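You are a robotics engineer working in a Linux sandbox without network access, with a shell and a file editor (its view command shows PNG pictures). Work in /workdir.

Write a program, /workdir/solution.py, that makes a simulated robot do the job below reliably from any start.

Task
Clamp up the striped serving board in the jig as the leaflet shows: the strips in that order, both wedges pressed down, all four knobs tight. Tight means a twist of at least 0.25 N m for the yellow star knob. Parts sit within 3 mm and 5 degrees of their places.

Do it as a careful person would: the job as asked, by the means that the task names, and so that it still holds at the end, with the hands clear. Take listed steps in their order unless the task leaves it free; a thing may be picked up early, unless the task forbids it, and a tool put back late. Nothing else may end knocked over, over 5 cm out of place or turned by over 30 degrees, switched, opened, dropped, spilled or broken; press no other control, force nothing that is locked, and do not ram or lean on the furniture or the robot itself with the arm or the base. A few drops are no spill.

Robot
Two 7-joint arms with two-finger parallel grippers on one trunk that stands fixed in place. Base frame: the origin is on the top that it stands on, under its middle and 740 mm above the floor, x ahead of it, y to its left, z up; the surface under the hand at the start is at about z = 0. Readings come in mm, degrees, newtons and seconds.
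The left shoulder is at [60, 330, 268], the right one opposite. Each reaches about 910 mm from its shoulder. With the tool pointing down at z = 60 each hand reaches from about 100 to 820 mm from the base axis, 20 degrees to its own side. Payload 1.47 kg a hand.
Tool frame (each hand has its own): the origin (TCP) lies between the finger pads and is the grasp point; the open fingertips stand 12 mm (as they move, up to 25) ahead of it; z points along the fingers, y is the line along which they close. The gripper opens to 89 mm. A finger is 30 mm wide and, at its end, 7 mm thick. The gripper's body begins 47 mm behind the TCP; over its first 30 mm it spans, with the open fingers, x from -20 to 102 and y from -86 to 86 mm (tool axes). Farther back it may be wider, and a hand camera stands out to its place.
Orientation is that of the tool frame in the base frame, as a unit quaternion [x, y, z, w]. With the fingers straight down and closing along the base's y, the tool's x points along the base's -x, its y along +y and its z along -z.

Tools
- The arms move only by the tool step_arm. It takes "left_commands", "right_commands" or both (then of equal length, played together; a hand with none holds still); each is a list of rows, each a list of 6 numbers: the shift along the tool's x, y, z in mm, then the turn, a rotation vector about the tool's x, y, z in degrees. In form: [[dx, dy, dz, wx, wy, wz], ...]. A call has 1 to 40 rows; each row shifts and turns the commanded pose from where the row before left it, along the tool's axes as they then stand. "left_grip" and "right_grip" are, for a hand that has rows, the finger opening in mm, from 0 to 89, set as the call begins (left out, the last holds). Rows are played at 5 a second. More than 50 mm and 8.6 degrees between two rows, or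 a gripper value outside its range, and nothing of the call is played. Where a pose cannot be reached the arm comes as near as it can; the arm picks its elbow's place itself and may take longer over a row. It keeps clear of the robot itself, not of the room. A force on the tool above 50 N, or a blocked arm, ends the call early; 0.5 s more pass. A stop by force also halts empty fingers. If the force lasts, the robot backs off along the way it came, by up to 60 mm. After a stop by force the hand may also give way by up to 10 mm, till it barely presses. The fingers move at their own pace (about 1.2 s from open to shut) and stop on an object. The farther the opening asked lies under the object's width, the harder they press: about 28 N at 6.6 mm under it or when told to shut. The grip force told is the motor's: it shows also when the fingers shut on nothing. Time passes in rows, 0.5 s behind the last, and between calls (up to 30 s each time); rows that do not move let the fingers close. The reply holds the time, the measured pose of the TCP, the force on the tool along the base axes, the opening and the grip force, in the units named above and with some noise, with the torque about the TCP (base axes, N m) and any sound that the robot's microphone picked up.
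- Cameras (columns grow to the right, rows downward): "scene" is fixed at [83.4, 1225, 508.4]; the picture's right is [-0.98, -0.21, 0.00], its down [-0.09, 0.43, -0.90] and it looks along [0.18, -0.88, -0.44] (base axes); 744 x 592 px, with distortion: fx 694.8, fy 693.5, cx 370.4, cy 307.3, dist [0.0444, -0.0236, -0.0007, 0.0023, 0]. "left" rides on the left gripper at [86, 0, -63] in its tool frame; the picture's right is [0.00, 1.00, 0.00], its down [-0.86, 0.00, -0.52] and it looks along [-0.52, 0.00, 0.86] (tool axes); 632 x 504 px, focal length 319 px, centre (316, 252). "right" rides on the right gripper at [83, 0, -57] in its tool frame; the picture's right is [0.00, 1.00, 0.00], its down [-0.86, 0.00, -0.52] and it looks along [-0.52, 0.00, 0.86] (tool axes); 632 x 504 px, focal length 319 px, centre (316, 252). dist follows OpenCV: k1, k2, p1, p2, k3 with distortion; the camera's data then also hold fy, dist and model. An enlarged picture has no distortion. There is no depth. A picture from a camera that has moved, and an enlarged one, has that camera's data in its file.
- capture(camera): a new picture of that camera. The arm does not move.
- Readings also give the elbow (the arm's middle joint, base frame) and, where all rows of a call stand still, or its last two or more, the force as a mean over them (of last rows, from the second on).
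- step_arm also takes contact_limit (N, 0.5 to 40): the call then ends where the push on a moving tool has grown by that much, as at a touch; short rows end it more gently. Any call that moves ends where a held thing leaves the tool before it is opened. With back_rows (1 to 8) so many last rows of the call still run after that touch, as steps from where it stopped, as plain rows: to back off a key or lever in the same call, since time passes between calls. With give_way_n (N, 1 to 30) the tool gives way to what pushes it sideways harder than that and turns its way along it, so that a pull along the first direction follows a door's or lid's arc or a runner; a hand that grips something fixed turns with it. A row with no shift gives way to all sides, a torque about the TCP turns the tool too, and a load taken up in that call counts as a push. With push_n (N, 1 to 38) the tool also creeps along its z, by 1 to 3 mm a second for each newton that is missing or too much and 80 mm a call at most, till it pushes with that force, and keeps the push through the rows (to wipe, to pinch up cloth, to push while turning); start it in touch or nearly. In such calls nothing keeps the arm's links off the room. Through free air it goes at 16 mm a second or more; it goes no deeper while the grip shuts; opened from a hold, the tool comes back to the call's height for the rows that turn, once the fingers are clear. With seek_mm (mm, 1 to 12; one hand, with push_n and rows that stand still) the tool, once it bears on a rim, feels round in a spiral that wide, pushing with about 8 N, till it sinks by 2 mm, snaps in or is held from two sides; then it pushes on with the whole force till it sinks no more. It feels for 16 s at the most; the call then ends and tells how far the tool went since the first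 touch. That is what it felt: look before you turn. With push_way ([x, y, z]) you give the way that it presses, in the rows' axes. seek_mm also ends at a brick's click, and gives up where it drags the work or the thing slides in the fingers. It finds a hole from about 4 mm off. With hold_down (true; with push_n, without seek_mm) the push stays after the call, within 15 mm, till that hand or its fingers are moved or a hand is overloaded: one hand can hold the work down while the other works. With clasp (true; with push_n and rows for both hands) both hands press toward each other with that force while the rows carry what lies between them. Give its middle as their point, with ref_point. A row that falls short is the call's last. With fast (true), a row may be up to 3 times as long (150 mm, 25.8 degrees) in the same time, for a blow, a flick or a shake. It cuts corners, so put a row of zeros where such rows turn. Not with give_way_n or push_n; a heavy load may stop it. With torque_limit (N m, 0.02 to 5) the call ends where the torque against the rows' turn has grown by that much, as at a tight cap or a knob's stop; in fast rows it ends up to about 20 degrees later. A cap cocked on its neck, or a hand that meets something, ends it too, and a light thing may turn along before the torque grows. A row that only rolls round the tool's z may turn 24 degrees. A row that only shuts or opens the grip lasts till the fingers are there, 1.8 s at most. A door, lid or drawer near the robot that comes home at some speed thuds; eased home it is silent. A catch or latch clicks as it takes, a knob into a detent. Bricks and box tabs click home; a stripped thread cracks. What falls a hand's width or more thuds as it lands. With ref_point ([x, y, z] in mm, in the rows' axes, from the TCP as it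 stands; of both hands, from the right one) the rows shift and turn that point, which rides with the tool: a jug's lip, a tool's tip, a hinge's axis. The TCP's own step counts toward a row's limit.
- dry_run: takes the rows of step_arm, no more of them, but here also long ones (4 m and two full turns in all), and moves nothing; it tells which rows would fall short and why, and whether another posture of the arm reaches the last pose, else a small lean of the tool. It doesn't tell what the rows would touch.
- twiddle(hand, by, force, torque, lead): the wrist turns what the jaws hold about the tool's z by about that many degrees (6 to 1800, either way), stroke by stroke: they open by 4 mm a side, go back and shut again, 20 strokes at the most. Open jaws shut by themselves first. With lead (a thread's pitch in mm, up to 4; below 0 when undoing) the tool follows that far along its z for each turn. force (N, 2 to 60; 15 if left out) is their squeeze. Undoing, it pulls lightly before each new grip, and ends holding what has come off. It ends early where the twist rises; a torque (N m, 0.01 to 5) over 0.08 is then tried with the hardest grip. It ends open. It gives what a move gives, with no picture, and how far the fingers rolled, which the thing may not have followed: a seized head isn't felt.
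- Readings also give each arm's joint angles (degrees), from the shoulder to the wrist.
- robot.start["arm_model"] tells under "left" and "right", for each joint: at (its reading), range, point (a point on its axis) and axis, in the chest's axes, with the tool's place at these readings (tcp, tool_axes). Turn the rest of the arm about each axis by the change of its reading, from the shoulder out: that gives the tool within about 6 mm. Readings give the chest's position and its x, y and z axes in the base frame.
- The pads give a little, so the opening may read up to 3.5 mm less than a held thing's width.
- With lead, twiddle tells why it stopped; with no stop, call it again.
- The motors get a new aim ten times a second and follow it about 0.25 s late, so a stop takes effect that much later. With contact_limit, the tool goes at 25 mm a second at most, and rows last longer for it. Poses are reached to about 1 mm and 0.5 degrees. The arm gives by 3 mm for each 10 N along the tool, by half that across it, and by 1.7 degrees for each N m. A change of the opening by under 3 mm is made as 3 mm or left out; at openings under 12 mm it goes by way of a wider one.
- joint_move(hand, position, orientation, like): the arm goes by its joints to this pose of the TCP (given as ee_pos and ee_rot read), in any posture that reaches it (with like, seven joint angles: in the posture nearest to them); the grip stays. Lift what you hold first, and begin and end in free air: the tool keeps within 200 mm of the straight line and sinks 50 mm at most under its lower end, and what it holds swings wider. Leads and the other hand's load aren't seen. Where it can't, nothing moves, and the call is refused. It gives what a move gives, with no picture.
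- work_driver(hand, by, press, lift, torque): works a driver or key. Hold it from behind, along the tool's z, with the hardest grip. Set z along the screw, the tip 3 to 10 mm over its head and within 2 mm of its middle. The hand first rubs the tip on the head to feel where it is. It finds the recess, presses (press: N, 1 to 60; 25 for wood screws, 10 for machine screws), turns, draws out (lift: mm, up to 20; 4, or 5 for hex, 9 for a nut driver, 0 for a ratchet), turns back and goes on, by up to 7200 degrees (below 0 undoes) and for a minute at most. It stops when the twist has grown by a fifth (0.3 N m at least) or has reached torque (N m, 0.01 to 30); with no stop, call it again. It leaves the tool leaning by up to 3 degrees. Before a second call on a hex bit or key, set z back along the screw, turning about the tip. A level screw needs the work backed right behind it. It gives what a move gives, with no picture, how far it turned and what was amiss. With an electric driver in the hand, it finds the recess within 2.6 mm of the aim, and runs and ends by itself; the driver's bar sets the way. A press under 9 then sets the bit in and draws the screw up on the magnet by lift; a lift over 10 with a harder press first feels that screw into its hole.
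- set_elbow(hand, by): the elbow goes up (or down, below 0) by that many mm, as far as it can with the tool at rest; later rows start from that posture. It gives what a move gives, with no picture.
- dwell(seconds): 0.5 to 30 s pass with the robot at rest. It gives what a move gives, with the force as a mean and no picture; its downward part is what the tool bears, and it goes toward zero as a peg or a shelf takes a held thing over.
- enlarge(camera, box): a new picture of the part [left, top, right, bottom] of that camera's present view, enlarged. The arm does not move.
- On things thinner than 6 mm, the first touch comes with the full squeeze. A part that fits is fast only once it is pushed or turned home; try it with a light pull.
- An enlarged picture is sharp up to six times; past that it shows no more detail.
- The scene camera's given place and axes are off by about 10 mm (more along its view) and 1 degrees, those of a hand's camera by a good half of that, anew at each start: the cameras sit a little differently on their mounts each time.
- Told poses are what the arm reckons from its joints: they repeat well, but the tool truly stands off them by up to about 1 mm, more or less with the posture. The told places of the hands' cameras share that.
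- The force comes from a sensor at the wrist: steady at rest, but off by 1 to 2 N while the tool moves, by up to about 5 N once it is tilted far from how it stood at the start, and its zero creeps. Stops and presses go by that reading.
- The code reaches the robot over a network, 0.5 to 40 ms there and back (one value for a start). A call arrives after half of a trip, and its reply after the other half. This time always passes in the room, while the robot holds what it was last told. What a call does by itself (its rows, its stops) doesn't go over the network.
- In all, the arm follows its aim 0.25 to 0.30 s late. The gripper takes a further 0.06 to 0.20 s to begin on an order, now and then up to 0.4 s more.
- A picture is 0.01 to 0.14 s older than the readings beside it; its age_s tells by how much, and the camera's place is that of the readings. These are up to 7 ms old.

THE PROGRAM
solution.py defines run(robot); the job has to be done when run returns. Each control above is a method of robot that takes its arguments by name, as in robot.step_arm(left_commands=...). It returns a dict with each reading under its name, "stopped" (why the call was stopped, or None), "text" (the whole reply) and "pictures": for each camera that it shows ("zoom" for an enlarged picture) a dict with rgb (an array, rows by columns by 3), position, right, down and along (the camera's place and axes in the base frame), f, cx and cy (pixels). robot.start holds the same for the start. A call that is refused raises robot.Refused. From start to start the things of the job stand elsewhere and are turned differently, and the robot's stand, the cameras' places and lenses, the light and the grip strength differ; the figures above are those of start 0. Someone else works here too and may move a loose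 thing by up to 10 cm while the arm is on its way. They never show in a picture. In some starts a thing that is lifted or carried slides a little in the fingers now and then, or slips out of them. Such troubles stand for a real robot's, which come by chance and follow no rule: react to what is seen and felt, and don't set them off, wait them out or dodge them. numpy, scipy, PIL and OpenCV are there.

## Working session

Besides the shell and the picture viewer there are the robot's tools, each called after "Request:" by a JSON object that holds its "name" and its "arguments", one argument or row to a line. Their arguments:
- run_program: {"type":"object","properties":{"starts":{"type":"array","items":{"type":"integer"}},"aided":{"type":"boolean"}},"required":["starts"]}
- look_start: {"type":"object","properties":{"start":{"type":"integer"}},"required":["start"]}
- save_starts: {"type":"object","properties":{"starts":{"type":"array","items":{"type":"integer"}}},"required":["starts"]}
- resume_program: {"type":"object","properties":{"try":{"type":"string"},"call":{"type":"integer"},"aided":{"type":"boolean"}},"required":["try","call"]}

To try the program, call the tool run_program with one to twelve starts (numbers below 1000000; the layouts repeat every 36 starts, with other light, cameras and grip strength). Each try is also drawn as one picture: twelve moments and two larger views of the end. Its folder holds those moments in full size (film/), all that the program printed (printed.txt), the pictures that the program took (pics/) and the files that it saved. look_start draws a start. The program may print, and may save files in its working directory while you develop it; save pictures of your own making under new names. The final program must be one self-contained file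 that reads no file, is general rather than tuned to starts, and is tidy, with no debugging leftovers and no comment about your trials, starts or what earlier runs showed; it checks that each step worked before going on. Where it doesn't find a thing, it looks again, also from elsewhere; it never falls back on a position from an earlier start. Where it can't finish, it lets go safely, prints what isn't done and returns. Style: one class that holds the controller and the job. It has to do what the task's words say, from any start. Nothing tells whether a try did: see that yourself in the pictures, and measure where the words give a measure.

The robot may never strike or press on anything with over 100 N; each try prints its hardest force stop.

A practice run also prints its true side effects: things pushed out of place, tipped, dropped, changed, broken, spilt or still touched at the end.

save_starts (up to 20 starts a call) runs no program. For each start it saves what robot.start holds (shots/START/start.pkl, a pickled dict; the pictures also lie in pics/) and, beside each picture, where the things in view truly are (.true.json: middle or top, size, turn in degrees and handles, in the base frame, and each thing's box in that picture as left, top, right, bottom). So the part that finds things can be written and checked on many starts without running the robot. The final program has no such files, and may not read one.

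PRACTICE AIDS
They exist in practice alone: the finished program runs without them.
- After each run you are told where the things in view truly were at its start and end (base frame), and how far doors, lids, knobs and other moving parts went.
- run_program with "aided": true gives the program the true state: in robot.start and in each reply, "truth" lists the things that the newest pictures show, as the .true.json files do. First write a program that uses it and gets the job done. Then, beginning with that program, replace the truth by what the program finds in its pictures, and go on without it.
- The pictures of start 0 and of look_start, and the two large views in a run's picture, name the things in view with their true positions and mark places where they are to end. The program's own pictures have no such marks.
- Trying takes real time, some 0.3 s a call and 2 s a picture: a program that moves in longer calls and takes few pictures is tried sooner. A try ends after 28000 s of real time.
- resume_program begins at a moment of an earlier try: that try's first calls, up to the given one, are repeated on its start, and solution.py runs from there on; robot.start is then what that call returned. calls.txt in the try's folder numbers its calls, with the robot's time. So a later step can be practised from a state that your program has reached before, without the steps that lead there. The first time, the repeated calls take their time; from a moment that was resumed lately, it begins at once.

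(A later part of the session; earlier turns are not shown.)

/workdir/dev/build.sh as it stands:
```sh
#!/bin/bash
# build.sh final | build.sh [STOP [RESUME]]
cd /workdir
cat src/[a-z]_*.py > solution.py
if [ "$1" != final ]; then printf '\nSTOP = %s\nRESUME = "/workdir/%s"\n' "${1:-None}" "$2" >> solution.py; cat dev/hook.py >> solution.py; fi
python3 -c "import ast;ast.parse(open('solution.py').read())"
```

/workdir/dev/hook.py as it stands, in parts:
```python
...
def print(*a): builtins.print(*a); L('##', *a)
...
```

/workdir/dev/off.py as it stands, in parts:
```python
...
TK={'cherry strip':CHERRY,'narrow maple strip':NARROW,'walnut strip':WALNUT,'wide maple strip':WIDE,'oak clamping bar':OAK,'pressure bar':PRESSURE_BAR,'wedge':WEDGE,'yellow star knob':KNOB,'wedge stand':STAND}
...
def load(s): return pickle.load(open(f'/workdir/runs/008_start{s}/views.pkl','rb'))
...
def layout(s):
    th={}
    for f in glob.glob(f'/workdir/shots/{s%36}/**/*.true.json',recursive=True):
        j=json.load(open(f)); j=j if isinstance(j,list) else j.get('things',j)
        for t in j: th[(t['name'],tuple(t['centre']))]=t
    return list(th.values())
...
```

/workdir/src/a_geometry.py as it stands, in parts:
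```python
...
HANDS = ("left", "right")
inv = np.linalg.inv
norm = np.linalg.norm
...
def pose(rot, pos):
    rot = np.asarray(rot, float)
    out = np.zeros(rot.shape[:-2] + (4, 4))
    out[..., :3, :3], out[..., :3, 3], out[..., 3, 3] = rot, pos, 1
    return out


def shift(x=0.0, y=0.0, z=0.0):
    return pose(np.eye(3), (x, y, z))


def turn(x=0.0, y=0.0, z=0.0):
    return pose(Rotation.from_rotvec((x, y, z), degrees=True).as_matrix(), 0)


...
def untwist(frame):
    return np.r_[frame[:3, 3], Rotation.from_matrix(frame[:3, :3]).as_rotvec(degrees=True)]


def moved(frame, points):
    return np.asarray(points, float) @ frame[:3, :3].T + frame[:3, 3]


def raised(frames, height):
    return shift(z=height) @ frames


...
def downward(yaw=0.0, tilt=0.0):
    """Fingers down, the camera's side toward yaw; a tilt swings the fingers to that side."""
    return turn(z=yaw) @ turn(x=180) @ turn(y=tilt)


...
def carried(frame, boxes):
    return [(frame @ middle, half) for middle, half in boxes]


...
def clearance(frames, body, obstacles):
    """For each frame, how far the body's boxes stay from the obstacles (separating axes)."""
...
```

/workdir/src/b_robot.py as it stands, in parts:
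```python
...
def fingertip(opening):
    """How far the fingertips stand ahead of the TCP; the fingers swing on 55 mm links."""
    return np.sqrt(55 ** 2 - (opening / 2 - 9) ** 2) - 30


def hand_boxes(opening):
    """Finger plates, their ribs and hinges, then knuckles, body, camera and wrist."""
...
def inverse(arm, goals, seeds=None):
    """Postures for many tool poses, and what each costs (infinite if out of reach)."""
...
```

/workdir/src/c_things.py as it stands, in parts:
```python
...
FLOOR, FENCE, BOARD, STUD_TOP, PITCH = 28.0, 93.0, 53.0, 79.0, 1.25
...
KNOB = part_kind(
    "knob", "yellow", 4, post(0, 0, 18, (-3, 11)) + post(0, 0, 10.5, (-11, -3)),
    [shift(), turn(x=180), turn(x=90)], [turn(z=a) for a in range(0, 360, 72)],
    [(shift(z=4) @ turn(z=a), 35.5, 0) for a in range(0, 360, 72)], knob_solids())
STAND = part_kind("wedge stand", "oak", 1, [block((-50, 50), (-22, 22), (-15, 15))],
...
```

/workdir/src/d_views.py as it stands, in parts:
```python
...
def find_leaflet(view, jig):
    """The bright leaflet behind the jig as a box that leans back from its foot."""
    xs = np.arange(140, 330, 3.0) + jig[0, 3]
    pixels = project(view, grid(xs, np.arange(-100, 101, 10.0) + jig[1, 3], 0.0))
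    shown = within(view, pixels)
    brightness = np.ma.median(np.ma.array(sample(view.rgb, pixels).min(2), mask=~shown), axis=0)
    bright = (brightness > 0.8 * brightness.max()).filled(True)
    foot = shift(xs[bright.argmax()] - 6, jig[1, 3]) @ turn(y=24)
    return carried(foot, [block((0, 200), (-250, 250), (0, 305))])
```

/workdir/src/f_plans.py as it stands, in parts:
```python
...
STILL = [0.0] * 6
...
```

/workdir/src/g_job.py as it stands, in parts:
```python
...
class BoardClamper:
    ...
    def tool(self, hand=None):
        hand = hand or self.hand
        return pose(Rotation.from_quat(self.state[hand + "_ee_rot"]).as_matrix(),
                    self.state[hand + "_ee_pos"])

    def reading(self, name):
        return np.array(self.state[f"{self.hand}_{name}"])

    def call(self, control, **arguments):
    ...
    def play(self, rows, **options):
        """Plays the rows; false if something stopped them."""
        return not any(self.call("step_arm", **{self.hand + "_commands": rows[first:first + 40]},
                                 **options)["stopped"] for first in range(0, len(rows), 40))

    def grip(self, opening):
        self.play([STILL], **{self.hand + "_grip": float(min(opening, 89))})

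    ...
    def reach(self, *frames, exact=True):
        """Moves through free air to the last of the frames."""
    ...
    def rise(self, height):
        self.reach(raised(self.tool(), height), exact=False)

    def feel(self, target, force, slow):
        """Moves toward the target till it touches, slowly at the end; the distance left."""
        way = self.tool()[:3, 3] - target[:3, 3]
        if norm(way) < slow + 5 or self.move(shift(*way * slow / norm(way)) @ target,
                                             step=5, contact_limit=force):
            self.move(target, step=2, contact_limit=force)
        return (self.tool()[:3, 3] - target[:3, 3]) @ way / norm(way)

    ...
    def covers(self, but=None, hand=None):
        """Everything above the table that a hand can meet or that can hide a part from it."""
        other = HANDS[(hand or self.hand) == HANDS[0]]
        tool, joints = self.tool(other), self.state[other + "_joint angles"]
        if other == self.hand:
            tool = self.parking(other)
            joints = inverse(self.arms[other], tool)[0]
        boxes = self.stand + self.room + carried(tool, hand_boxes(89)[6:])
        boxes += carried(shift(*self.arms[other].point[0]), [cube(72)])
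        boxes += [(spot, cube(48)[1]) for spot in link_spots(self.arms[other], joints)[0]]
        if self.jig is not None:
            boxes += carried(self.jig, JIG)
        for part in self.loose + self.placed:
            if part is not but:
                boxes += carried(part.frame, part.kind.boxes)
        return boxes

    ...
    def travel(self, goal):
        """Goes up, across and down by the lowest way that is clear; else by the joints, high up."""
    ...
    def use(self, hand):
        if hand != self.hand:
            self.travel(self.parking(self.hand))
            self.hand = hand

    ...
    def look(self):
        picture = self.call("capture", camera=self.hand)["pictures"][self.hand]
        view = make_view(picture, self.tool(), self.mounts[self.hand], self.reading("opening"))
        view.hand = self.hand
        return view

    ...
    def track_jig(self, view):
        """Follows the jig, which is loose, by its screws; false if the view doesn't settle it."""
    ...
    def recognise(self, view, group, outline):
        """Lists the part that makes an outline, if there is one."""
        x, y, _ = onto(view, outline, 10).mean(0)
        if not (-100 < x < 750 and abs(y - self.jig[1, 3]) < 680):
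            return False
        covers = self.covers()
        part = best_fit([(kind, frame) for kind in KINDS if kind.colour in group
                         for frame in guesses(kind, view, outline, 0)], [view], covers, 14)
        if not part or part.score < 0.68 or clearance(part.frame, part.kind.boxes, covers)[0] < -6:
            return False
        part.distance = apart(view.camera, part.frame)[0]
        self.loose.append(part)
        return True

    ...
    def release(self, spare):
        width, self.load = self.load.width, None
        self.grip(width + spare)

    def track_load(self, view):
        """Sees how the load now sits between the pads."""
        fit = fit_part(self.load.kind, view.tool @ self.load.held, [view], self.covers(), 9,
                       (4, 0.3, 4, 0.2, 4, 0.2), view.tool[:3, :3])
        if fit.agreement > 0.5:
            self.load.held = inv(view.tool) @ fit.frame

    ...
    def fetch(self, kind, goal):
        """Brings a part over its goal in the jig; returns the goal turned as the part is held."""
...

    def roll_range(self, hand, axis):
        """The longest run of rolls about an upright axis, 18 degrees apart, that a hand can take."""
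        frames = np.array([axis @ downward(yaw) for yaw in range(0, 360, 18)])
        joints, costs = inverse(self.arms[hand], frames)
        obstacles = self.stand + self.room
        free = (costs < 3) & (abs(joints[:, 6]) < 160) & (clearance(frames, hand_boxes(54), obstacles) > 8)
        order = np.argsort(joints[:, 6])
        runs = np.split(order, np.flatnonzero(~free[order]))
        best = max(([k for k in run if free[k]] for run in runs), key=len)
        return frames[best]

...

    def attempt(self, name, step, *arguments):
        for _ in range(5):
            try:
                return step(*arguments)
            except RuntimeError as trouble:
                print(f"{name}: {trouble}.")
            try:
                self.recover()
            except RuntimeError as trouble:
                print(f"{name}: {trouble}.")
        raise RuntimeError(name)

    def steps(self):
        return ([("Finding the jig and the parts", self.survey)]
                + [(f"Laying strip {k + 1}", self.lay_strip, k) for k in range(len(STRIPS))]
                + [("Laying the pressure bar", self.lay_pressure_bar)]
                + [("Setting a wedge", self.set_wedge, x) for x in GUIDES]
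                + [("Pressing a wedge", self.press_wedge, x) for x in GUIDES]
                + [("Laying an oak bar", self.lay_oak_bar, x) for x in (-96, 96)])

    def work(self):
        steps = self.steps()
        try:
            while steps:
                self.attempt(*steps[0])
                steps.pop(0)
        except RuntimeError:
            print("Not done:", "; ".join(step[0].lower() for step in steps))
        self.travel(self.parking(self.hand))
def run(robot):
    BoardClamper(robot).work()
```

```bash
cd /workdir; ls runs/012_start0 runs/013_start0; cut -c1-330 runs/013_start0/log.txt | tail -70
```

```text
runs/012_start0:
calls.txt
film
film.png
log.txt
pics
printed.txt
solution.py
views.pkl

runs/013_start0:
calls.txt
film
film.png
log.txt
pics
printed.txt
solution.py
views.pkl
carry step_arm t 359.6 p [495.3, 104.3, 119.2] F [0.2, -0.2, -1.3] T [0.03, 0.03, 0.01] o 35.5 25.1 j7 -123.5 stop  
    err [0.3 0.3 1.7] [-0.  0. -0.]
set step_arm t 361.6 p [495.7, 104.0, 112.3] F [0.2, -0.2, -0.7] T [0.05, 0.05, 0.0] o 35.5 25.0 j7 -123.5 stop stopped in row 7 (right hand): the force on the tool changed by as much as was asked; the  
    err [ 0.7 -0.   5.8] [-0.  0. -0.]
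roll step_arm t 365.0 p [495.8, 104.2, 111.3] F [-0.2, -2.1, 3.8] T [-0.01, 0.07, 0.04] o 35.5 24.8 j7 144.9 stop  
   real 11.5
 step_arm t 367.4 p [495.8, 104.1, 110.2] F [0.3, -0.1, -0.8] T [0.01, 0.05, 0.01] o 46.0 0.0 j7 144.8 stop  
roll step_arm t 370.4 p [494.6, 104.8, 108.1] F [0.1, -0.1, -0.7] T [0.01, 0.01, 0.0] o 46.0 0.1 j7 -120.7 stop  
   real 1.7
 step_arm t 371.5 p [494.8, 104.1, 107.9] F [0.3, -0.3, -0.7] T [0.0, 0.03, 0.01] o 35.5 28.0 j7 -120.7 stop  
roll step_arm t 375.0 p [495.3, 103.3, 106.9] F [0.5, -3.0, -0.5] T [0.02, 0.07, 0.04] o 35.5 27.9 j7 145.6 stop  
   real 13.4
 step_arm t 376.1 p [495.0, 104.1, 106.7] F [0.3, -0.2, -1.0] T [0.04, 0.05, 0.0] o 46.0 0.0 j7 145.8 stop  
roll step_arm t 379.1 p [494.9, 103.7, 106.5] F [0.7, -0.1, -1.6] T [0.0, 0.1, 0.0] o 46.0 0.1 j7 -120.9 stop  
   real 1.6
 step_arm t 380.2 p [495.0, 103.9, 106.4] F [0.2, 0.0, -0.9] T [0.03, 0.02, 0.02] o 35.5 28.4 j7 -120.5 stop  
roll step_arm t 383.2 p [495.0, 103.3, 105.6] F [2.4, -1.4, -0.8] T [0.01, 0.01, 0.04] o 35.5 27.7 j7 145.6 stop  
   real 12.0
 step_arm t 384.3 p [494.4, 104.2, 105.4] F [0.1, -0.2, -0.9] T [0.03, 0.02, 0.01] o 45.5 0.0 j7 145.3 stop  
roll step_arm t 387.3 p [494.6, 104.3, 106.2] F [0.3, -0.1, -0.7] T [0.01, 0.04, 0.0] o 45.5 0.0 j7 -120.5 stop  
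   real 1.7
 step_arm t 388.6 p [494.7, 104.1, 105.2] F [-0.4, -0.6, -0.8] T [-0.04, 0.01, 0.02] o 36.0 27.9 j7 -120.5 stop  
roll step_arm t 391.6 p [495.1, 103.2, 104.2] F [-0.7, -3.5, -0.9] T [0.04, -0.2, 0.04] o 36.0 27.8 j7 145.1 stop  
   real 12.0
 step_arm t 392.7 p [495.0, 104.1, 104.1] F [0.1, -0.3, -1.0] T [0.05, 0.02, 0.01] o 45.5 0.0 j7 145.2 stop  
roll step_arm t 395.7 p [494.9, 104.3, 104.5] F [0.1, 0.1, -1.0] T [0.0, 0.01, 0.01] o 45.5 0.0 j7 -120.7 stop  
   real 1.9
 step_arm t 397.0 p [494.9, 104.0, 104.5] F [-0.1, -1.4, -0.7] T [-0.02, 0.01, 0.02] o 36.0 28.0 j7 -120.7 stop  
roll step_arm t 400.0 p [495.5, 103.7, 103.3] F [3.1, -1.3, -0.9] T [0.02, 0.07, 0.03] o 36.0 28.6 j7 145.0 stop  
   real 12.0
 step_arm t 400.9 p [494.3, 104.5, 102.9] F [0.0, -0.2, -1.0] T [0.03, 0.01, 0.0] o 46.0 0.1 j7 144.8 stop  
roll step_arm t 403.9 p [494.5, 104.0, 102.3] F [-0.1, -0.2, -1.2] T [0.03, -0.01, 0.01] o 45.5 0.0 j7 -121.1 stop  
   real 1.8
 step_arm t 405.0 p [494.6, 104.0, 103.5] F [0.3, -0.3, -0.4] T [0.0, 0.04, 0.01] o 36.0 27.9 j7 -120.7 stop  
roll step_arm t 408.4 p [495.2, 103.1, 102.5] F [-1.4, -3.0, 1.8] T [0.04, 0.03, 0.0] o 36.0 28.5 j7 145.0 stop  
   real 14.0
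 step_arm t 410.0 p [495.2, 103.2, 102.5] F [0.1, -0.2, -0.9] T [0.04, 0.01, 0.01] o 46.0 0.1 j7 145.2 stop  
roll step_arm t 413.0 p [494.4, 104.5, 101.5] F [0.1, -0.4, -1.7] T [0.08, 0.0, 0.02] o 46.0 0.1 j7 -120.5 stop  
   real 1.9
 step_arm t 414.6 p [494.3, 104.2, 101.7] F [-0.1, -0.1, -0.6] T [0.01, -0.01, 0.01] o 36.0 27.8 j7 -120.5 stop  
roll step_arm t 417.9 p [495.1, 103.1, 100.9] F [-0.8, -3.0, -0.6] T [0.02, -0.04, 0.04] o 36.0 28.0 j7 144.9 stop  
   real 12.2
 step_arm t 418.9 p [494.9, 104.2, 100.6] F [0.1, -0.1, -0.7] T [0.01, 0.01, 0.01] o 45.5 0.0 j7 145.1 stop  
roll step_arm t 422.0 p [494.8, 104.5, 100.4] F [0.0, -0.2, -1.3] T [0.03, -0.01, 0.01] o 45.5 0.0 j7 -120.6 stop  
   real 2.0
 step_arm t 423.4 p [494.8, 104.2, 100.5] F [-0.4, -1.3, -0.5] T [0.02, -0.02, 0.01] o 36.0 27.8 j7 -120.7 stop  
roll step_arm t 426.9 p [495.9, 103.2, 99.6] F [1.3, 0.1, -0.8] T [-0.01, -0.06, -0.1] o 36.0 28.3 j7 96.3 stop stopped in row 12 (right hand): the torque grew by the amount asked; the commanded pose is 
   real 10.3
creep step_arm t 428.5 p [495.8, 103.2, 99.5] F [0.6, -0.5, -0.9] T [0.0, 0.01, 0.09] o 36.0 28.0 j7 107.3 stop  
creep step_arm t 430.1 p [495.6, 103.2, 99.5] F [0.5, -0.3, -0.9] T [0.0, 0.06, 0.18] o 36.0 27.7 j7 118.4 stop  
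creep step_arm t 431.6 p [495.5, 103.2, 99.5] F [0.1, 0.2, -0.8] T [0.02, 0.04, 0.18] o 35.5 28.2 j7 129.4 stop  
creep step_arm t 433.1 p [495.5, 103.4, 99.4] F [-0.2, 0.0, -0.8] T [0.04, 0.0, 0.22] o 35.5 27.7 j7 140.4 stop  
creep step_arm t 434.7 p [495.5, 103.6, 99.4] F [-3.0, -1.7, 0.1] T [0.01, -0.02, 0.27] o 35.5 28.2 j7 151.5 stop  
 step_arm t 435.6 p [495.9, 103.1, 99.4] F [0.2, -0.1, -1.0] T [0.01, 0.04, 0.0] o 45.5 0.1 j7 151.9 stop  
roll step_arm t 438.6 p [495.7, 103.1, 100.1] F [0.0, -0.2, -0.8] T [0.03, 0.01, 0.01] o 45.5 0.1 j7 -113.5 stop  
   real 1.8
 step_arm t 440.0 p [495.9, 103.8, 100.4] F [1.3, 2.1, -1.0] T [0.09, 0.0, 0.02] o 35.5 28.3 j7 -113.5 stop  
creep step_arm t 441.5 p [495.9, 103.8, 100.4] F [-0.2, 2.4, 1.0] T [-0.06, -0.01, 0.33] o 35.5 28.2 j7 -102.7 stop  
creep step_arm t 443.1 p [495.8, 103.9, 100.3] F [0.2, 3.4, -0.2] T [0.02, 0.0, 0.31] o 36.0 28.0 j7 -91.4 stop  
creep step_arm t 444.6 p [495.6, 103.9, 100.3] F [0.2, 3.3, -0.2] T [0.02, 0.0, 0.34] o 36.0 27.6 j7 -80.4 stop  
creep step_arm t 446.2 p [495.7, 103.8, 100.1] F [0.8, 3.2, -0.2] T [0.03, 0.04, 0.32] o 36.0 28.0 j7 -69.3 stop  
creep step_arm t 447.7 p [496.2, 102.4, 99.7] F [-0.8, -2.5, 0.1] T [-0.02, 0.01, 0.23] o 37.2 27.7 j7 -59.1 stop  
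creep step_arm t 449.3 p [495.9, 103.6, 99.5] F [0.2, 1.3, -0.9] T [0.05, 0.11, 0.19] o 37.2 27.5 j7 -47.9 stop  
creep step_arm t 450.8 p [495.6, 103.0, 99.7] F [0.7, -0.7, -1.2] T [-0.04, 0.2, 0.16] o 36.0 27.6 j7 -36.9 stop  
creep step_arm t 452.4 p [495.5, 103.3, 99.7] F [-0.9, 1.1, -1.2] T [-0.05, -0.03, 0.64] o 36.5 28.1 j7 -26.4 stop  
creep step_arm t 453.9 p [495.5, 103.6, 99.2] F [-0.2, 1.4, -1.2] T [-0.02, 0.0, 0.39] o 37.5 28.0 j7 -14.8 stop  
 step_arm t 455.1 p [496.0, 103.2, 99.9] F [0.0, -0.1, -1.3] T [0.02, 0.01, 0.01] o 46.0 0.0 j7 -14.4 stop  
 step_arm t 455.8 p [495.7, 103.1, 139.2] F [0.3, -0.3, -0.9] T [0.04, 0.06, 0.0] o 46.0 0.1 j7 -14.3 stop  
    err [-0.3 -0.1 -0.7] [-0.  -0.  -0.1]
[('oak', [389.0, 104.0, 69.0], 91.0, 5), ('yel', [496.0, 104.0, 81.0], 112.0, 0)]
```

```bash
cd /workdir; cut -c1-330 runs/012_start0/log.txt | tail -60; grep -n "survey" runs/015_start0/log.txt | tail -2 | cut -c1-700
```

```text
 joint_move t 236.9 p [391.5, -175.9, 158.3] F [0.0, -0.5, -0.6] T [0.07, 0.0, 0.0] o 0.0 22.6 j7 25.2 stop  
 step_arm t 238.7 p [392.0, -176.8, 27.3] F [-0.1, -0.5, -0.4] T [0.08, -0.02, 0.01] o 42.0 0.1 j7 26.7 stop  
    err [ 0.  -1.  -0.7] [-0.3 -0.3  0. ]
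shut step_arm t 240.6 p [391.5, -175.9, 27.2] F [0.2, -0.6, -0.2] T [0.09, 0.16, 0.03] o 28.0 27.5 j7 26.9 stop  
carry step_arm t 243.5 p [431.7, 103.8, 113.2] F [0.1, -0.5, -1.5] T [0.07, -0.02, 0.0] o 28.0 27.4 j7 53.8 stop  
    err [-0.3 -0.2  0.2] [-0.2 -0.   0.2]
set step_arm t 247.4 p [432.0, 103.5, 81.0] F [0.1, -0.8, -0.9] T [0.04, -0.02, -0.02] o 28.0 27.6 j7 53.6 stop  
    err [ 0.  -0.5  0. ] [ 0.3  0.  -0.2]
open step_arm t 248.6 p [432.0, 103.6, 81.1] F [0.2, -0.3, -0.2] T [0.05, 0.03, 0.01] o 38.0 0.2 j7 53.6 stop  
 step_arm t 249.7 p [431.8, 104.1, 151.4] F [0.2, -0.5, -0.5] T [0.07, 0.03, 0.0] o 38.5 0.0 j7 52.7 stop  
    err [-0.2  0.1  0.4] [ 0.  -0.1 -0.2]
 joint_move t 251.5 p [214.3, -39.5, 162.2] F [0.1, -0.3, -0.4] T [0.04, 0.03, 0.01] o 38.0 0.1 j7 22.5 stop  
 step_arm t 253.0 p [216.5, -38.8, 72.9] F [0.2, -0.3, -0.5] T [0.03, 0.03, 0.0] o 50.0 0.0 j7 21.9 stop  
    err [1.5 0.2 0.4] [ 0.  -0.1 -0.2]
 step_arm t 255.4 p [214.6, -38.3, 32.2] F [-0.2, -0.4, -0.5] T [0.06, -0.03, 0.0] o 50.0 0.0 j7 22.7 stop  
    err [-0.4  0.7 -0.3] [ 0.  -0.1 -0.2]
shut step_arm t 256.8 p [214.4, -38.3, 32.1] F [0.3, -0.4, -0.4] T [0.07, 0.05, 0.01] o 35.5 24.6 j7 23.6 stop  
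 step_arm t 257.9 p [214.9, -39.2, 148.0] F [0.4, -0.2, -0.9] T [0.03, 0.06, 0.0] o 35.5 24.7 j7 21.2 stop  
    err [-0.1 -0.2  0.5] [ 0.3 -0.1  0.1]
carry step_arm t 259.5 p [279.5, 104.5, 117.6] F [0.1, -0.7, -0.7] T [0.1, 0.02, 0.01] o 35.5 24.7 j7 34.8 stop  
    err [0.5 0.5 0.1] [-0.2  0.2 -0.1]
set step_arm t 261.9 p [279.3, 103.5, 110.1] F [0.4, -1.2, -1.1] T [0.09, 0.06, 0.02] o 35.5 24.5 j7 34.9 stop stopped in row 10 (right hand): the force on the tool changed by as much as was asked; the 
    err [ 0.3 -0.5  4.6] [-0.3  0.1 -0.3]
[([140.0, 117.0, 11.0], 166.0, 0), ([212.0, 339.0, 11.0], -106.0, 0), ([87.0, 217.0, 11.0], -177.0, 0)]
twiddle twiddle t 326.4 p [278.1, 103.1, 106.6] F [0.3, -0.3, -0.8] T [0.05, 0.04, 0.0] o 54.0 0.1 j7 39.3 stop  fingers rolled: 900.0 | strokes: 7
[([140.0, 117.0, 11.0], 166.0, 0), ([212.0, 339.0, 11.0], -106.0, 0), ([87.0, 217.0, 11.0], -177.0, 0)]
twiddle twiddle t 392.2 p [279.1, 103.7, 102.7] F [-0.1, -0.1, -1.0] T [0.02, -0.01, 0.01] o 53.5 0.0 j7 41.2 stop  fingers rolled: 900.0 | strokes: 7
[([140.0, 117.0, 11.0], 166.0, 0), ([212.0, 339.0, 11.0], -106.0, 0), ([87.0, 217.0, 11.0], -177.0, 0)]
twiddle twiddle t 466.8 p [278.1, 102.9, 99.5] F [0.3, -0.1, -1.1] T [0.01, 0.04, 0.01] o 53.5 0.0 j7 29.8 stop the twist at the wrist rose to the torque asked for fingers rolled: 860.0 | strokes: 8
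[([140.0, 117.0, 11.0], 166.0, 0), ([212.0, 339.0, 11.0], -106.0, 0), ([87.0, 217.0, 11.0], -177.0, 0)]
 step_arm t 467.8 p [277.8, 102.9, 159.0] F [0.1, -0.4, -1.5] T [0.04, 0.01, 0.01] o 53.5 0.1 j7 26.7 stop  
    err [-0.3  0.  -0.5] [ 0.  0. -0.]
 joint_move t 469.3 p [139.9, 116.7, 163.1] F [0.3, 0.0, -1.2] T [0.0, 0.05, 0.01] o 53.5 0.0 j7 58.0 stop  
 step_arm t 471.1 p [139.8, 117.6, 72.1] F [0.0, 0.0, -1.2] T [-0.01, 0.0, 0.01] o 49.5 0.1 j7 58.9 stop  
    err [-0.2  0.6 -0.4] [-0.2 -0.   0.3]
 step_arm t 473.3 p [140.1, 116.6, 31.4] F [0.1, 0.0, -1.1] T [0.0, 0.02, 0.01] o 49.5 0.1 j7 58.5 stop  
    err [ 0.1 -0.4 -1.1] [ 0.1 -0.1 -0.1]
shut step_arm t 474.6 p [140.1, 116.5, 31.5] F [0.1, -0.1, -0.8] T [-0.01, 0.03, 0.02] o 35.5 26.1 j7 58.5 stop  
 step_arm t 475.8 p [140.0, 116.9, 147.9] F [-0.1, -0.1, -1.7] T [0.02, -0.01, 0.01] o 35.5 25.4 j7 57.7 stop  
    err [ 0.  -0.1  0.4] [ 0.1 -0.1 -0.1]
carry step_arm t 478.3 p [495.4, 102.4, 117.6] F [0.0, 0.2, -2.1] T [-0.04, 0.01, 0.01] o 35.5 25.5 j7 12.2 stop  
    err [ 0.4 -1.6  0.1] [-0.3  0.1  0.3]
set step_arm t 480.9 p [494.5, 102.9, 109.7] F [0.1, -0.1, -1.1] T [-0.03, 0.02, 0.05] o 35.5 25.9 j7 11.9 stop stopped in row 10 (right hand): the force on the tool changed by as much as was asked; the 
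    err [-0.5 -1.1  4.2] [ 0.  -0.   0.1]
[([495.0, 103.0, 89.0], 174.0, 0), ([212.0, 339.0, 11.0], -106.0, 0), ([87.0, 217.0, 11.0], -177.0, 0)]
roll step_arm t 482.3 p [494.6, 103.3, 109.4] F [-3.1, -2.5, 5.2] T [-0.13, 0.11, 0.05] o 35.5 25.9 j7 86.5 stop  
[([495.0, 103.0, 89.0], 94.0, 0), ([212.0, 339.0, 11.0], -106.0, 0), ([87.0, 217.0, 11.0], -177.0, 0)]
roll step_arm t 483.6 p [495.0, 103.3, 109.2] F [-2.0, -1.9, 3.6] T [-0.09, 0.06, 0.04] o 35.5 25.8 j7 160.7 stop  
[([495.0, 103.0, 89.0], 14.0, 0), ([212.0, 339.0, 11.0], -106.0, 0), ([87.0, 217.0, 11.0], -177.0, 0)]
 step_arm t 485.2 p [495.1, 103.5, 109.0] F [0.1, 0.1, -1.2] T [-0.02, 0.02, 0.02] o 50.0 0.0 j7 161.0 stop  
 step_arm t 486.2 p [494.9, 102.3, 166.1] F [0.1, 0.0, -1.8] T [-0.01, 0.02, 0.01] o 50.0 0.0 j7 162.2 stop  
    err [-0.2 -1.2 -2.9] [-0.   0.1 -0.5]
38:52 103/68 r step reach<travel<calibrate<survey 29  p [240.1, 200.5, 359.5] F [-0.1, 0.0, -0.3] o 88.8 q [ 46  17  36  77 -20  87 -97]  
65:   survey ('waln(274,700,13) cher(367,504,13) narr(357,449,12) wide(432,579,12) knob(139,117,11) knob(87,217,11) knob(211,339,11) cher(412,-58,12) wedg(209,74,15) oak (346,-175,9) oak (448,-289,9) narr(415,10,13) pres(388,-115,12) wedg(104,-1,7) wedg(162,20,7) knob(213,-39,11)', ['walnut strip'], array([746.4, 195. ,  98.6]))
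```

```bash
cd /workdir; cat > /tmp/lf.py <<'E'
exec(open('/workdir/dev/off.py').read())
for n in range(36):
    L=layout(n); j=[t for t in L if t['name']=='clamping jig'][0]
    l=[t for t in L if 'leaflet' in t['name']]
    print(n,j['centre'][:2],j['yaw'],[(np.array(t['centre'])-[0,j['centre'][1],0],t['yaw'],t['size']) for t in l], sorted(set(t['name'] for t in L)-set(TK)-{'clamping jig'}) if n<1 else '')
E
python3 /tmp/lf.py; cat /tmp/plan.txt | tail -n +10 | cut -c1-200
```

```text
0 [387.0, 200.0] -90.0 [] []
1 [427.0, 17.0] -176.0 [] 
2 [387.0, 150.0] -90.0 [] 
3 [387.0, 150.0] -90.0 [] 
4 [426.0, 217.0] -9.0 [] 
5 [433.0, 197.0] 173.0 [(array([712.,  -1., 133.]), -89.0, [420.0, 193.0, 265.0])] 
6 [387.0, -150.0] -90.0 [] 
7 [435.0, 141.0] 178.0 [] 
8 [438.0, 166.0] -94.0 [] 
9 [387.0, -50.0] -90.0 [] 
10 [387.0, 50.0] -90.0 [] 
11 [417.0, -13.0] -171.0 [] 
12 [387.0, 150.0] -90.0 [] 
13 [412.0, -157.0] 176.0 [] 
14 [430.0, -75.0] -179.0 [] 
15 [387.0, -250.0] -90.0 [] 
16 [387.0, 50.0] -90.0 [] 
17 [387.0, 50.0] -90.0 [] 
18 [387.0, -50.0] -90.0 [] 
19 [387.0, 50.0] -90.0 [] 
20 [429.0, 248.0] -8.0 [] 
21 [387.0, 250.0] -90.0 [] 
22 [387.0, 50.0] -90.0 [] 
23 [448.0, 11.0] 0.0 [] 
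24 [435.0, -59.0] 78.0 [] 
25 [450.0, 2.0] 1.0 [] 
26 [387.0, 150.0] -90.0 [] 
27 [440.0, 232.0] 90.0 [] 
28 [426.0, -32.0] -163.0 [] 
29 [387.0, -50.0] -90.0 [] 
30 [387.0, -50.0] -90.0 [] 
31 [387.0, -50.0] -90.0 [] 
32 [319.0, -17.0] 89.0 [] 
33 [421.0, -47.0] 73.0 [(array([711.,   9., 133.]), -91.0, [420.0, 193.0, 265.0])] 
34 [437.0, 297.0] 177.0 [] 
35 [387.0, -50.0] -90.0 [] 
9 r1 r1 r1 l1 l1 r1 r1 r0 l4/37 lRELAY8/8 r1 r1 r0 r0 r1 - 22s
10 l1 l1 l1 l1 l1 l1 l1 l0 l4/37 r5/37 r1 r1 r0 r1 lRELAY5/30 - 21s
11 l2 l1 l1 l1 l2/15 r2/15 r2 r0 l4/37 - r1 r1 r0 r0 r0 lRELAY3/15 24s
12 l1 l1 l1 l1 l1 l1/15 l1 l0 l5/52 lRELAY7/7 l1 r1 r0 rRELAY4/15 rRELAY4/15 - 33s
```

```bash
cd /workdir; renice -n 19 -p $(pgrep -f t_plan.py) >/dev/null; grep -n -A8 "def roll" runs/013_start0/solution.py | cut -c1-220; sed -n '/^def run/,$p' runs/013_start0/solution.py | cut -c1-220; cut -c1-260 runs/013_start0/log.txt | head -40
```

```text
246:    def roll(a,dz=0,**k):
247-        n=int(np.ceil(abs(a)/24)); t=time.time()
248-        r=y.call('step_arm',h,'roll',right_commands=[[0,0,dz/n,0,0,a/n]]*n,**k); y.p('   real',round(time.time()-t,1)); return r
249-    roll(288,push_n=5)
250-    y.call('step_arm',h,'pull',right_commands=[[0,0,-1,0,0,0]]*4+[[0]*6]*3)
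251-    y.call('step_arm',h,'unpull',right_commands=[[0,0,1,0,0,0]]*2)
252-    for k in range(5):
253-        y.still(h,1,grip=46); roll(-288); y.still(h,1,grip=26); roll(288,1.0,torque_limit=0.15)
254-    y.still(h,1,grip=46); y.go(h,up(y.tool(h),40)); knobs('A')
def run(robot):
    y=Y(robot); J=shift(387,200,0)@turn(z=-90); h='right'
    g=shift(0,0,9+23.5)@downward(0)
    G=J@shift(96,-108,79)@turn(z=90+30)
    def knobs(tag):
        t=y.shot(h,tag); y.p([(x['name'][:3],x['centre'],x['yaw'],x['tilt']) for x in t if 'knob' in x['name'] and x['centre'][2]>30 or 'oak' in x['name'] and x['centre'][2]>30])
    for off in (3.5,2.5,1.7):
        E=shift(off,0,0)@G@g
        y.go(h,up(E,8)); y.go(h,up(E,4),step=2); y.go(h,up(E,-5),step=1,contact_limit=4,tag=f'set{off}')
        y.still(h,5,push_n=6,tag='push')
        if off==3.5: y.still(h,5,push_n=8,seek_mm=5,tag='seek')
    y.go(h,up(G@g,8)); y.go(h,up(G@g,4)@turn(z=-144),step=2,ang=8)
    y.go(h,up(G@g,-5)@turn(z=-144),step=1,contact_limit=4,tag='set')
    def roll(a,dz=0,**k):
        n=int(np.ceil(abs(a)/24)); t=time.time()
        r=y.call('step_arm',h,'roll',right_commands=[[0,0,dz/n,0,0,a/n]]*n,**k); y.p('   real',round(time.time()-t,1)); return r
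    roll(288,push_n=5)
    y.call('step_arm',h,'pull',right_commands=[[0,0,-1,0,0,0]]*4+[[0]*6]*3)
    y.call('step_arm',h,'unpull',right_commands=[[0,0,1,0,0,0]]*2)
    for k in range(5):
        y.still(h,1,grip=46); roll(-288); y.still(h,1,grip=26); roll(288,1.0,torque_limit=0.15)
    y.still(h,1,grip=46); y.go(h,up(y.tool(h),40)); knobs('A')
    P=shift(140,117,0)@turn(z=22)
    y.jm(h,up(P@g,130)); y.go(h,up(P@g,40),grip=50,hold=3); y.go(h,P@g,step=5,contact_limit=8); y.still(h,1,grip=26,tag='shut')
    G=J@shift(96,108,79)@turn(z=90+30)
    y.go(h,up(P@g,115),up(G@g,36)); y.go(h,up(G@g,36)@turn(z=-144)); y.go(h,up(G@g,6)@turn(z=-144),tag='carry')
    y.go(h,up(G@g,-5)@turn(z=-144),step=1,contact_limit=4,tag='set')
    roll(288,push_n=5)
    for k in range(8):
        y.still(h,1,grip=46); roll(-288); y.still(h,1,grip=20); r=roll(288,1.0,torque_limit=0.15)
        if r['stopped']: break
    for k in range(14):
        if y.last['right_joint angles'][6]>150: y.still(h,1,grip=46); roll(-288); y.still(h,1,grip=20)
        y.call('step_arm',h,'creep',right_commands=[[0,0,0,0,0,4]]*3+[[0]*6]*2)
    y.still(h,1,grip=46); y.go(h,up(y.tool(h),40)); knobs('B')
 step_arm t 260.2 p [281.9, 104.1, 119.3] F [0.4, -0.5, -0.7] T [0.08, 0.05, 0.0] o 35.5 24.7 j7 34.0 stop  
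    err [-0.6  0.1 -0.2] [-0.1 -0.3 -0.1]
 step_arm t 261.2 p [282.9, 103.3, 115.6] F [0.3, -0.5, -0.7] T [0.08, 0.04, 0.0] o 35.5 24.2 j7 34.5 stop  
    err [ 0.4 -0.7  0.1] [0.2 0.3 0.5]
set3.5 step_arm t 263.5 p [282.8, 104.4, 110.7] F [0.2, -0.6, 0.0] T [0.05, 0.04, 0.01] o 35.5 24.9 j7 34.1 stop stopped in row 9 (right hand): the force on the tool changed by as much as was asked; the  
    err [0.3 0.4 4.2] [ 0.   0.  -0.3]
push step_arm t 265.1 p [283.1, 104.8, 110.7] F [-0.8, -1.3, 4.8] T [0.03, 0.11, 0.0] o 35.5 24.6 j7 34.0 stop  
seek step_arm t 272.8 p [279.6, 104.3, 108.0] F [0.3, -1.4, 0.4] T [0.09, 0.04, 0.03] o 35.5 23.4 j7 35.3 stop stopped in row 5 (right hand): it sank and bears again, or is held from two sides; the com the right tool went since the first touch: [-3.3, -0.6, -2
 step_arm t 273.8 p [281.6, 103.9, 120.0] F [0.7, -0.4, -0.8] T [0.07, 0.11, 0.01] o 35.5 24.0 j7 34.5 stop  
    err [ 0.1 -0.1  0.5] [-0.   0.1  0.1]
 step_arm t 274.9 p [281.5, 103.7, 114.9] F [0.3, -0.3, -0.7] T [0.04, 0.03, 0.01] o 35.5 24.1 j7 34.5 stop  
    err [ 0.  -0.3 -0.6] [ 0.  0. -0.]
set2.5 step_arm t 277.6 p [281.6, 104.3, 108.9] F [0.5, -0.3, -0.2] T [0.08, 0.05, 0.0] o 35.5 23.6 j7 34.6 stop stopped in row 9 (right hand): the force on the tool changed by as much as was asked; the  
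    err [0.1 0.3 2.4] [ 0.  -0.   0.1]
push step_arm t 279.1 p [281.9, 104.8, 108.9] F [0.6, -0.6, 4.2] T [0.03, 0.08, 0.0] o 35.5 23.5 j7 34.7 stop  
 step_arm t 279.9 p [280.5, 103.3, 116.0] F [0.4, -0.3, -0.9] T [0.04, 0.05, 0.0] o 35.5 23.5 j7 34.6 stop  
    err [-0.2 -0.7 -3.5] [ 0.  -0.   0.1]
 step_arm t 280.6 p [280.1, 103.4, 116.0] F [0.3, -0.4, -0.9] T [0.06, 0.05, 0.0] o 35.5 23.1 j7 34.6 stop  
    err [-0.6 -0.6  0.5] [ 0.  0. -0.]
set1.7 step_arm t 283.4 p [281.0, 104.3, 108.8] F [0.3, -0.4, -0.1] T [0.05, 0.07, 0.0] o 35.5 24.1 j7 34.3 stop stopped in row 10 (right hand): the force on the tool changed by as much as was asked; the 
    err [0.3 0.3 2.3] [ 0.  -0.1 -0.4]
push step_arm t 284.9 p [281.6, 105.4, 108.8] F [-0.7, -2.4, 6.7] T [-0.05, 0.09, 0.0] o 35.5 24.1 j7 34.4 stop  
 step_arm t 285.8 p [279.3, 101.3, 109.2] F [-1.3, -0.1, -2.3] T [-0.06, 0.13, 0.0] o 35.5 24.4 j7 34.7 stop stopped in row 1 (right hand): the force on the tool passed its limit at 50 N (the reading 
    err [  0.3  -2.7 -10.3] [-0.8 -0.8 -0.4]
 step_arm t 290.0 p [279.7, 103.4, 117.2] F [0.5, -0.4, -0.9] T [0.06, 0.07, 0.0] o 37.2 27.8 j7 -105.8 stop  
    err [ 0.7 -0.6  1.7] [-0.3 -0.1 -0.2]
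set step_arm t 292.7 p [279.0, 103.8, 109.5] F [0.4, -0.4, -0.2] T [0.08, 0.05, 0.01] o 37.2 27.1 j7 -105.2 stop stopped in row 11 (right hand): the force on the tool changed by as much as was asked; the 
    err [ 0.  -0.2  3. ] [-0.3 -0.1 -0. ]
roll step_arm t 296.1 p [280.3, 104.9, 109.0] F [0.8, -1.7, 4.8] T [0.02, 0.06, 0.01] o 37.2 28.1 j7 176.6 stop  
   real 13.5
pull step_arm t 298.1 p [279.6, 103.8, 110.0] F [0.5, -0.5, -1.1] T [0.06, 0.07, 0.0] o 37.2 27.6 j7 175.2 stop  
unpull step_arm t 299.0 p [279.6, 104.0, 108.9] F [0.2, -0.8, 1.5] T [0.06, 0.06, 0.0] o 37.2 27.5 j7 175.2 stop  
 step_arm t 300.2 p [279.1, 104.1, 107.9] F [-0.2, -0.7, 0.1] T [0.08, 0.05, 0.01] o 46.0 0.2 j7 175.2 stop  
roll step_arm t 303.2 p [278.7, 104.3, 108.1] F [0.3, -0.5, -1.4] T [0.07, 0.05, 0.01] o 46.0 0.1 j7 -105.2 stop  
   real 2.7
 step_arm t 304.6 p [278.8, 104.4, 108.1] F [0.4, -0.6, -0.8] T [0.08, 0.05, 0.0] o 26.0 0.1 j7 -105.2 stop  
roll step_arm t 307.5 p [279.2, 103.6, 106.9] F [0.2, -0.3, -0.5] T [0.04, 0.03, 0.02] o 26.0 0.0 j7 175.4 stop  
   real 1.6
 step_arm t 308.7 p [279.0, 103.6, 106.4] F [0.2, -0.4, -0.8] T [0.06, 0.03, 0.01] o 46.0 0.0 j7 175.4 stop  
roll step_arm t 311.6 p [279.2, 103.8, 106.7] F [0.6, -0.2, -0.8] T [0.03, 0.06, 0.0] o 46.0 0.1 j7 -105.2 stop  bash: renice: command not found
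```

```bash
cd /workdir; python3 - <<'E'
import re,os,subprocess
for p in subprocess.run(['pgrep','-f','t_plan.py'],capture_output=True,text=True).stdout.split():
    try: os.setpriority(os.PRIO_PROCESS,int(p),19)
    except Exception as e: print(e)
s=open('src/g_job.py').read()
a=s.index('    def roll_range('); b=s.index('    def attempt(')
new='''    def stroke_range(self, hand, stud):
        """The first tool pose and the angle of the longest stroke that a hand has at a stud."""
        frames = np.array([self.jig @ shift(*stud, BOARD + 55) @ downward(yaw)
                           for yaw in range(0, 360, 18)])
        joints, costs = inverse(self.arms[hand], frames)
        room = clearance(frames, hand_boxes(54), self.stand + self.room)
        free = (costs < 4) & (abs(joints[:, 6]) < 150) & (room > 8)
        order = np.argsort(joints[:, 6])
        runs = [run[free[run]] for run in np.split(order, np.flatnonzero(~free[order]))]
        best = max(runs, key=len)
        return (frames[best[0]], 36 * ((len(best) - 1) // 2)) if len(best) else (None, 0)

    def roll(self, angle, sink=0.0, **options):
        count = int(np.ceil(abs(angle) / 24))
        return self.play([[0, 0, sink / count, 0, 0, angle / count]] * count, **options)

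    def start_knob(self, stud):
        """Seats a knob on a stud and turns it till a light pull shows that the thread holds."""
        self.fetch(KNOB, shift(*stud, STUD_TOP + 11))
        first, angle = self.stroke_range(self.hand, stud)
        for _ in range(4):
            middle = self.load.held[:3, 3]
            seat = pose(first[:3, :3], moved(self.jig, (*stud, STUD_TOP + 11))) @ shift(*-middle)
            self.travel(raised(seat, 12))
            self.feel(raised(seat, -4), 4, 16)
            self.play([STILL] * 5, push_n=8, seek_mm=5)
            for _ in range(int(np.ceil(250 / angle))):
                self.roll(angle, push_n=5, ref_point=middle.tolist())
                break
            if not self.play([[0, 0, -1, 0, 0, 0]] * 8, contact_limit=4):
                break
            self.rise(10)
            view = self.look()
            self.track_jig(view)
            self.track_load(view)
        else:
            raise RuntimeError("the knob's thread doesn't catch")
        self.release(10)
        self.placed.append(Record(kind=KNOB, frame=self.jig @ shift(*stud, STUD_TOP + 9), stud=stud,
                                  turned=angle))

    def over_knob(self, stud):
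        """Sets the open fingers round a knob for the longest stroke; returns the knob and its angle."""
        knob = next(part for part in self.placed if getattr(part, "stud", None) == stud)
        ranges = {hand: self.stroke_range(hand, stud) for hand in HANDS}
        hand = max(HANDS, key=lambda hand: ranges[hand][1] + 100 * (hand == self.hand))
        first, angle = ranges[hand]
        if angle < 72:
            raise RuntimeError("neither hand can turn the knob")
        if hand != self.hand or norm((self.tool() - knob.frame)[:2, 3]) > 4:
            if self.tool()[2, 3] < 140:
                self.rise(40)
            self.use(hand)
            self.grip(46)
            self.travel(raised(first, 50))
            self.track_jig(self.look())
            first = self.stroke_range(hand, stud)[0]
            self.reach(raised(first, 30))
            first[2, 3] = knob.frame[2, 3] + fingertip(35.5)
            if self.feel(first, 6, 20) > 3:
                raise RuntimeError("the fingers met something")
        return knob, first, angle

    def run_down(self, stud, limit):
        """Turns a knob down its stud, by so many degrees in all or till it meets the bar."""
        knob, first, angle = self.over_knob(stud)
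        while knob.turned < limit:
            first[2, 3] = knob.frame[2, 3] + fingertip(35.5)
            back = untwist(inv(first) @ self.tool())[5] % 360
            if 20 < back < 340:
                self.roll(-back)
            self.reach(first)
            self.grip(26)
            if abs(self.reading("opening") - 36) > 2.5:
                raise RuntimeError("the fingers didn't shut on the knob")
            free = self.roll(angle, PITCH * angle / 360, torque_limit=0.13)
            self.grip(46)
            turned = untwist(inv(first) @ self.tool())[5] % 360
            knob.turned += turned
            knob.frame = raised(knob.frame, -PITCH * turned / 360)
            if not free:
                return True
        return False

    def tighten(self, stud):
        knob, first, angle = self.over_knob(stud)
        for _ in range(4):
            back = untwist(inv(first) @ self.tool())[5] % 360
            if 20 < back < 340:
                self.roll(-back)
            reply = self.call("twiddle", hand=self.hand, by=min(angle, 108), force=40, torque=0.4, lead=PITCH)
            if "torque asked" in (reply["stopped"] or ""):
                return
        raise RuntimeError("the knob doesn't get tight")

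'''
s=s[:a]+new+s[b:]
s=s.replace('''                + [("Laying an oak bar", self.lay_oak_bar, x) for x in (-96, 96)])
''','''                + [("Laying an oak bar", self.lay_oak_bar, x) for x in (-96, 96)]
                + [step for x in (-96, 96) for step in (
                    ("Starting a knob", self.start_knob, (x, -108)),
                    ("Running a knob down", self.run_down, (x, -108), 1400),
                    ("Starting a knob", self.start_knob, (x, 108)),
                    ("Running a knob down", self.run_down, (x, 108), 2800),
                    ("Running a knob down", self.run_down, (x, -108), 2800),
                    ("Tightening a knob", self.tighten, (x, -108)),
                    ("Tightening a knob", self.tighten, (x, 108)))])
''')
s=s.replace('''        if not part or part.score < 0.68 or clearance(part.frame, part.kind.boxes, covers)[0] < -6:
            return False
''','''        solid = covers[len(self.room):]
        if not part or part.score < 0.68 or clearance(part.frame, part.kind.boxes, solid)[0] < -6:
            return False
''')
s=s.replace("boxes = self.stand + self.room + carried(tool, hand_boxes(89)[6:])","boxes = self.room + self.stand + carried(tool, hand_boxes(89)[6:])")
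open('src/g_job.py','w').write(s)
s=open('src/d_views.py').read(); s=s.replace('(-250, 250), (0, 305)','(-232, 232), (0, 305)'); open('src/d_views.py','w').write(s)
s=open('src/c_things.py').read(); s=s.replace('[(shift(z=4) @ turn(z=a), 35.5, 0)','[(turn(z=a), 35.5, 0)'); open('src/c_things.py','w').write(s)
E
dev/build.sh None
```

```text
(no output)
```

Request:
{"name": "run_program", "arguments": {
  "starts": [0,1]
}}

```text
start 0: the program ran to its end; ended at 1916 s after 899 calls; force stops 0; side effects: none; picture: runs/016_start0/film.png
truly, at the start (base frame, mm): clamping jig middle [387.0, 200.0, 40.0], turned -90.0 degrees; cherry strip middle [368.0, 503.0, 13.0], turned 4.0 degrees; narrow maple strip middle [416.0, 10.0, 13.0], turned -1.0 degrees; walnut strip middle [483.0, 406.0, 13.0], turned 0.0 degrees; wide maple strip middle [432.0, 579.0, 13.0], turned -9.0 degrees; walnut strip middle [274.0, 700.0, 13.0], turned -20.0 degrees; narrow maple strip middle [357.0, 449.0, 13.0], turned 0.0 degrees; cherry strip middle [412.0, -58.0, 13.0], turned -2.0 degrees; pressure bar middle [389.0, -115.0, 22.0], turned 5.0 degrees; wedge middle [163.0, 21.0, 7.0], turned 20.0 degrees; oak clamping bar middle [347.0, -175.0, 9.0], turned 89.0 degrees; wedge middle [104.0, -1.0, 7.0], turned -24.0 degrees; oak clamping bar middle [449.0, -289.0, 9.0], turned -112.0 degrees; yellow star knob middle [140.0, 117.0, 11.0], turned 166.0 degrees; yellow star knob middle [212.0, 339.0, 11.0], turned -106.0 degrees; yellow star knob middle [215.0, -39.0, 11.0], turned 39.0 degrees
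truly, at the end (base frame, mm): clamping jig middle [384.0, 198.0, 40.0], turned -89.0 degrees; cherry strip middle [349.0, 198.0, 41.0], turned 91.0 degrees; narrow maple strip middle [446.0, 200.0, 40.0], turned -89.0 degrees; walnut strip middle [384.0, 199.0, 41.0], turned 91.0 degrees; wide maple strip middle [407.0, 199.0, 41.0], turned 91.0 degrees; walnut strip middle [430.0, 198.0, 41.0], turned -89.0 degrees; narrow maple strip middle [368.0, 198.0, 41.0], turned 91.0 degrees; cherry strip middle [465.0, 198.0, 40.0], turned -89.0 degrees; pressure bar middle [327.0, 196.0, 50.0], turned 91.0 degrees; wedge middle [305.0, 248.0, 59.0], turned -89.0 degrees; oak clamping bar middle [383.0, 295.0, 62.0], turned -90.0 degrees; wedge middle [306.0, 147.0, 59.0], turned -89.0 degrees; oak clamping bar middle [385.0, 101.0, 62.0], turned 91.0 degrees; yellow star knob middle [274.0, 294.0, 82.0], turned -135.0 degrees; yellow star knob middle [212.0, 339.0, 11.0], turned -106.0 degrees; yellow star knob middle [87.0, 217.0, 11.0], turned -177.0 degrees
Setting a wedge: the wedge doesn't go in.
Tightening a knob: the knob doesn't get tight.
Tightening a knob: the knob doesn't get tight.
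Tightening a knob: the knob doesn't get tight.
Starting a knob: there is no way there.
Starting a knob: there is no way there.
Starting a knob: there is no way there.
Starting a knob: there is no way there.
Starting a knob: there is no way there.
Not done: starting a knob; running a knob down; starting a knob; running a knob down; running a knob down; tightening a knob; tightening a knob

start 1: the program ran to its end; ended at 737 s after 440 calls; force stops 0; side effects: none; picture: runs/016_start1/film.png
truly, at the start (base frame, mm): clamping jig middle [427.0, 17.0, 40.0], turned -176.0 degrees; cherry strip middle [375.0, 348.0, 13.0], turned -2.0 degrees; narrow maple strip middle [370.0, -163.0, 13.0], turned -7.0 degrees; walnut strip middle [456.0, 228.0, 13.0], turned 12.0 degrees; wide maple strip middle [335.0, 425.0, 13.0], turned -5.0 degrees; walnut strip middle [416.0, 493.0, 13.0], turned -3.0 degrees; narrow maple strip middle [433.0, 293.0, 13.0], turned -1.0 degrees; cherry strip middle [353.0, -442.0, 13.0], turned 173.0 degrees; pressure bar middle [326.0, -237.0, 22.0], turned 1.0 degrees; wedge middle [163.0, 46.0, 7.0], turned -48.0 degrees; oak clamping bar middle [359.0, -314.0, 9.0], turned -95.0 degrees; wedge middle [143.0, -201.0, 7.0], turned 47.0 degrees; oak clamping bar middle [365.0, -373.0, 9.0], turned -88.0 degrees; yellow star knob middle [217.0, 180.0, 11.0], turned 178.0 degrees; yellow star knob middle [232.0, 251.0, 11.0], turned -20.0 degrees; yellow star knob middle [209.0, 119.0, 11.0], turned 108.0 degrees
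truly, at the end (base frame, mm): clamping jig middle [427.0, 17.0, 40.0], turned -176.0 degrees; cherry strip middle [375.0, 348.0, 13.0], turned -2.0 degrees; narrow maple strip middle [432.0, -45.0, 41.0], turned -176.0 degrees; walnut strip middle [427.0, 19.0, 41.0], turned -176.0 degrees; wide maple strip middle [428.0, -6.0, 41.0], turned -176.0 degrees; walnut strip middle [430.0, -29.0, 41.0], turned -176.0 degrees; narrow maple strip middle [426.0, 37.0, 41.0], turned -176.0 degrees; cherry strip middle [433.0, -64.0, 41.0], turned -176.0 degrees; pressure bar middle [326.0, -237.0, 22.0], turned 1.0 degrees; wedge middle [163.0, 46.0, 7.0], turned -48.0 degrees; oak clamping bar middle [359.0, -314.0, 9.0], turned -95.0 degrees; wedge middle [143.0, -201.0, 7.0], turned 47.0 degrees; oak clamping bar middle [365.0, -373.0, 9.0], turned -88.0 degrees; yellow star knob middle [217.0, 180.0, 11.0], turned 178.0 degrees; yellow star knob middle [232.0, 251.0, 11.0], turned -20.0 degrees; yellow star knob middle [209.0, 119.0, 11.0], turned 108.0 degrees
Laying strip 6: the narrow maple strip isn't in its place.
Laying strip 6: no narrow maple strip can be taken.
Laying strip 6: no narrow maple strip can be taken.
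Laying strip 6: no narrow maple strip can be taken.
Laying strip 6: no narrow maple strip can be taken.
Not done: laying strip 6; laying strip 7; laying the pressure bar; setting a wedge; setting a wedge; pressing a wedge; pressing a wedge; laying an oak bar; laying an oak bar; starting a knob; running a knob down; starting a knob; running a knob down; running a knob down; tightening a knob; tightening a knob; starting a knob; running a knob down; starting a knob; running a knob down; running a knob down; tightening a knob; tightening a knob
```

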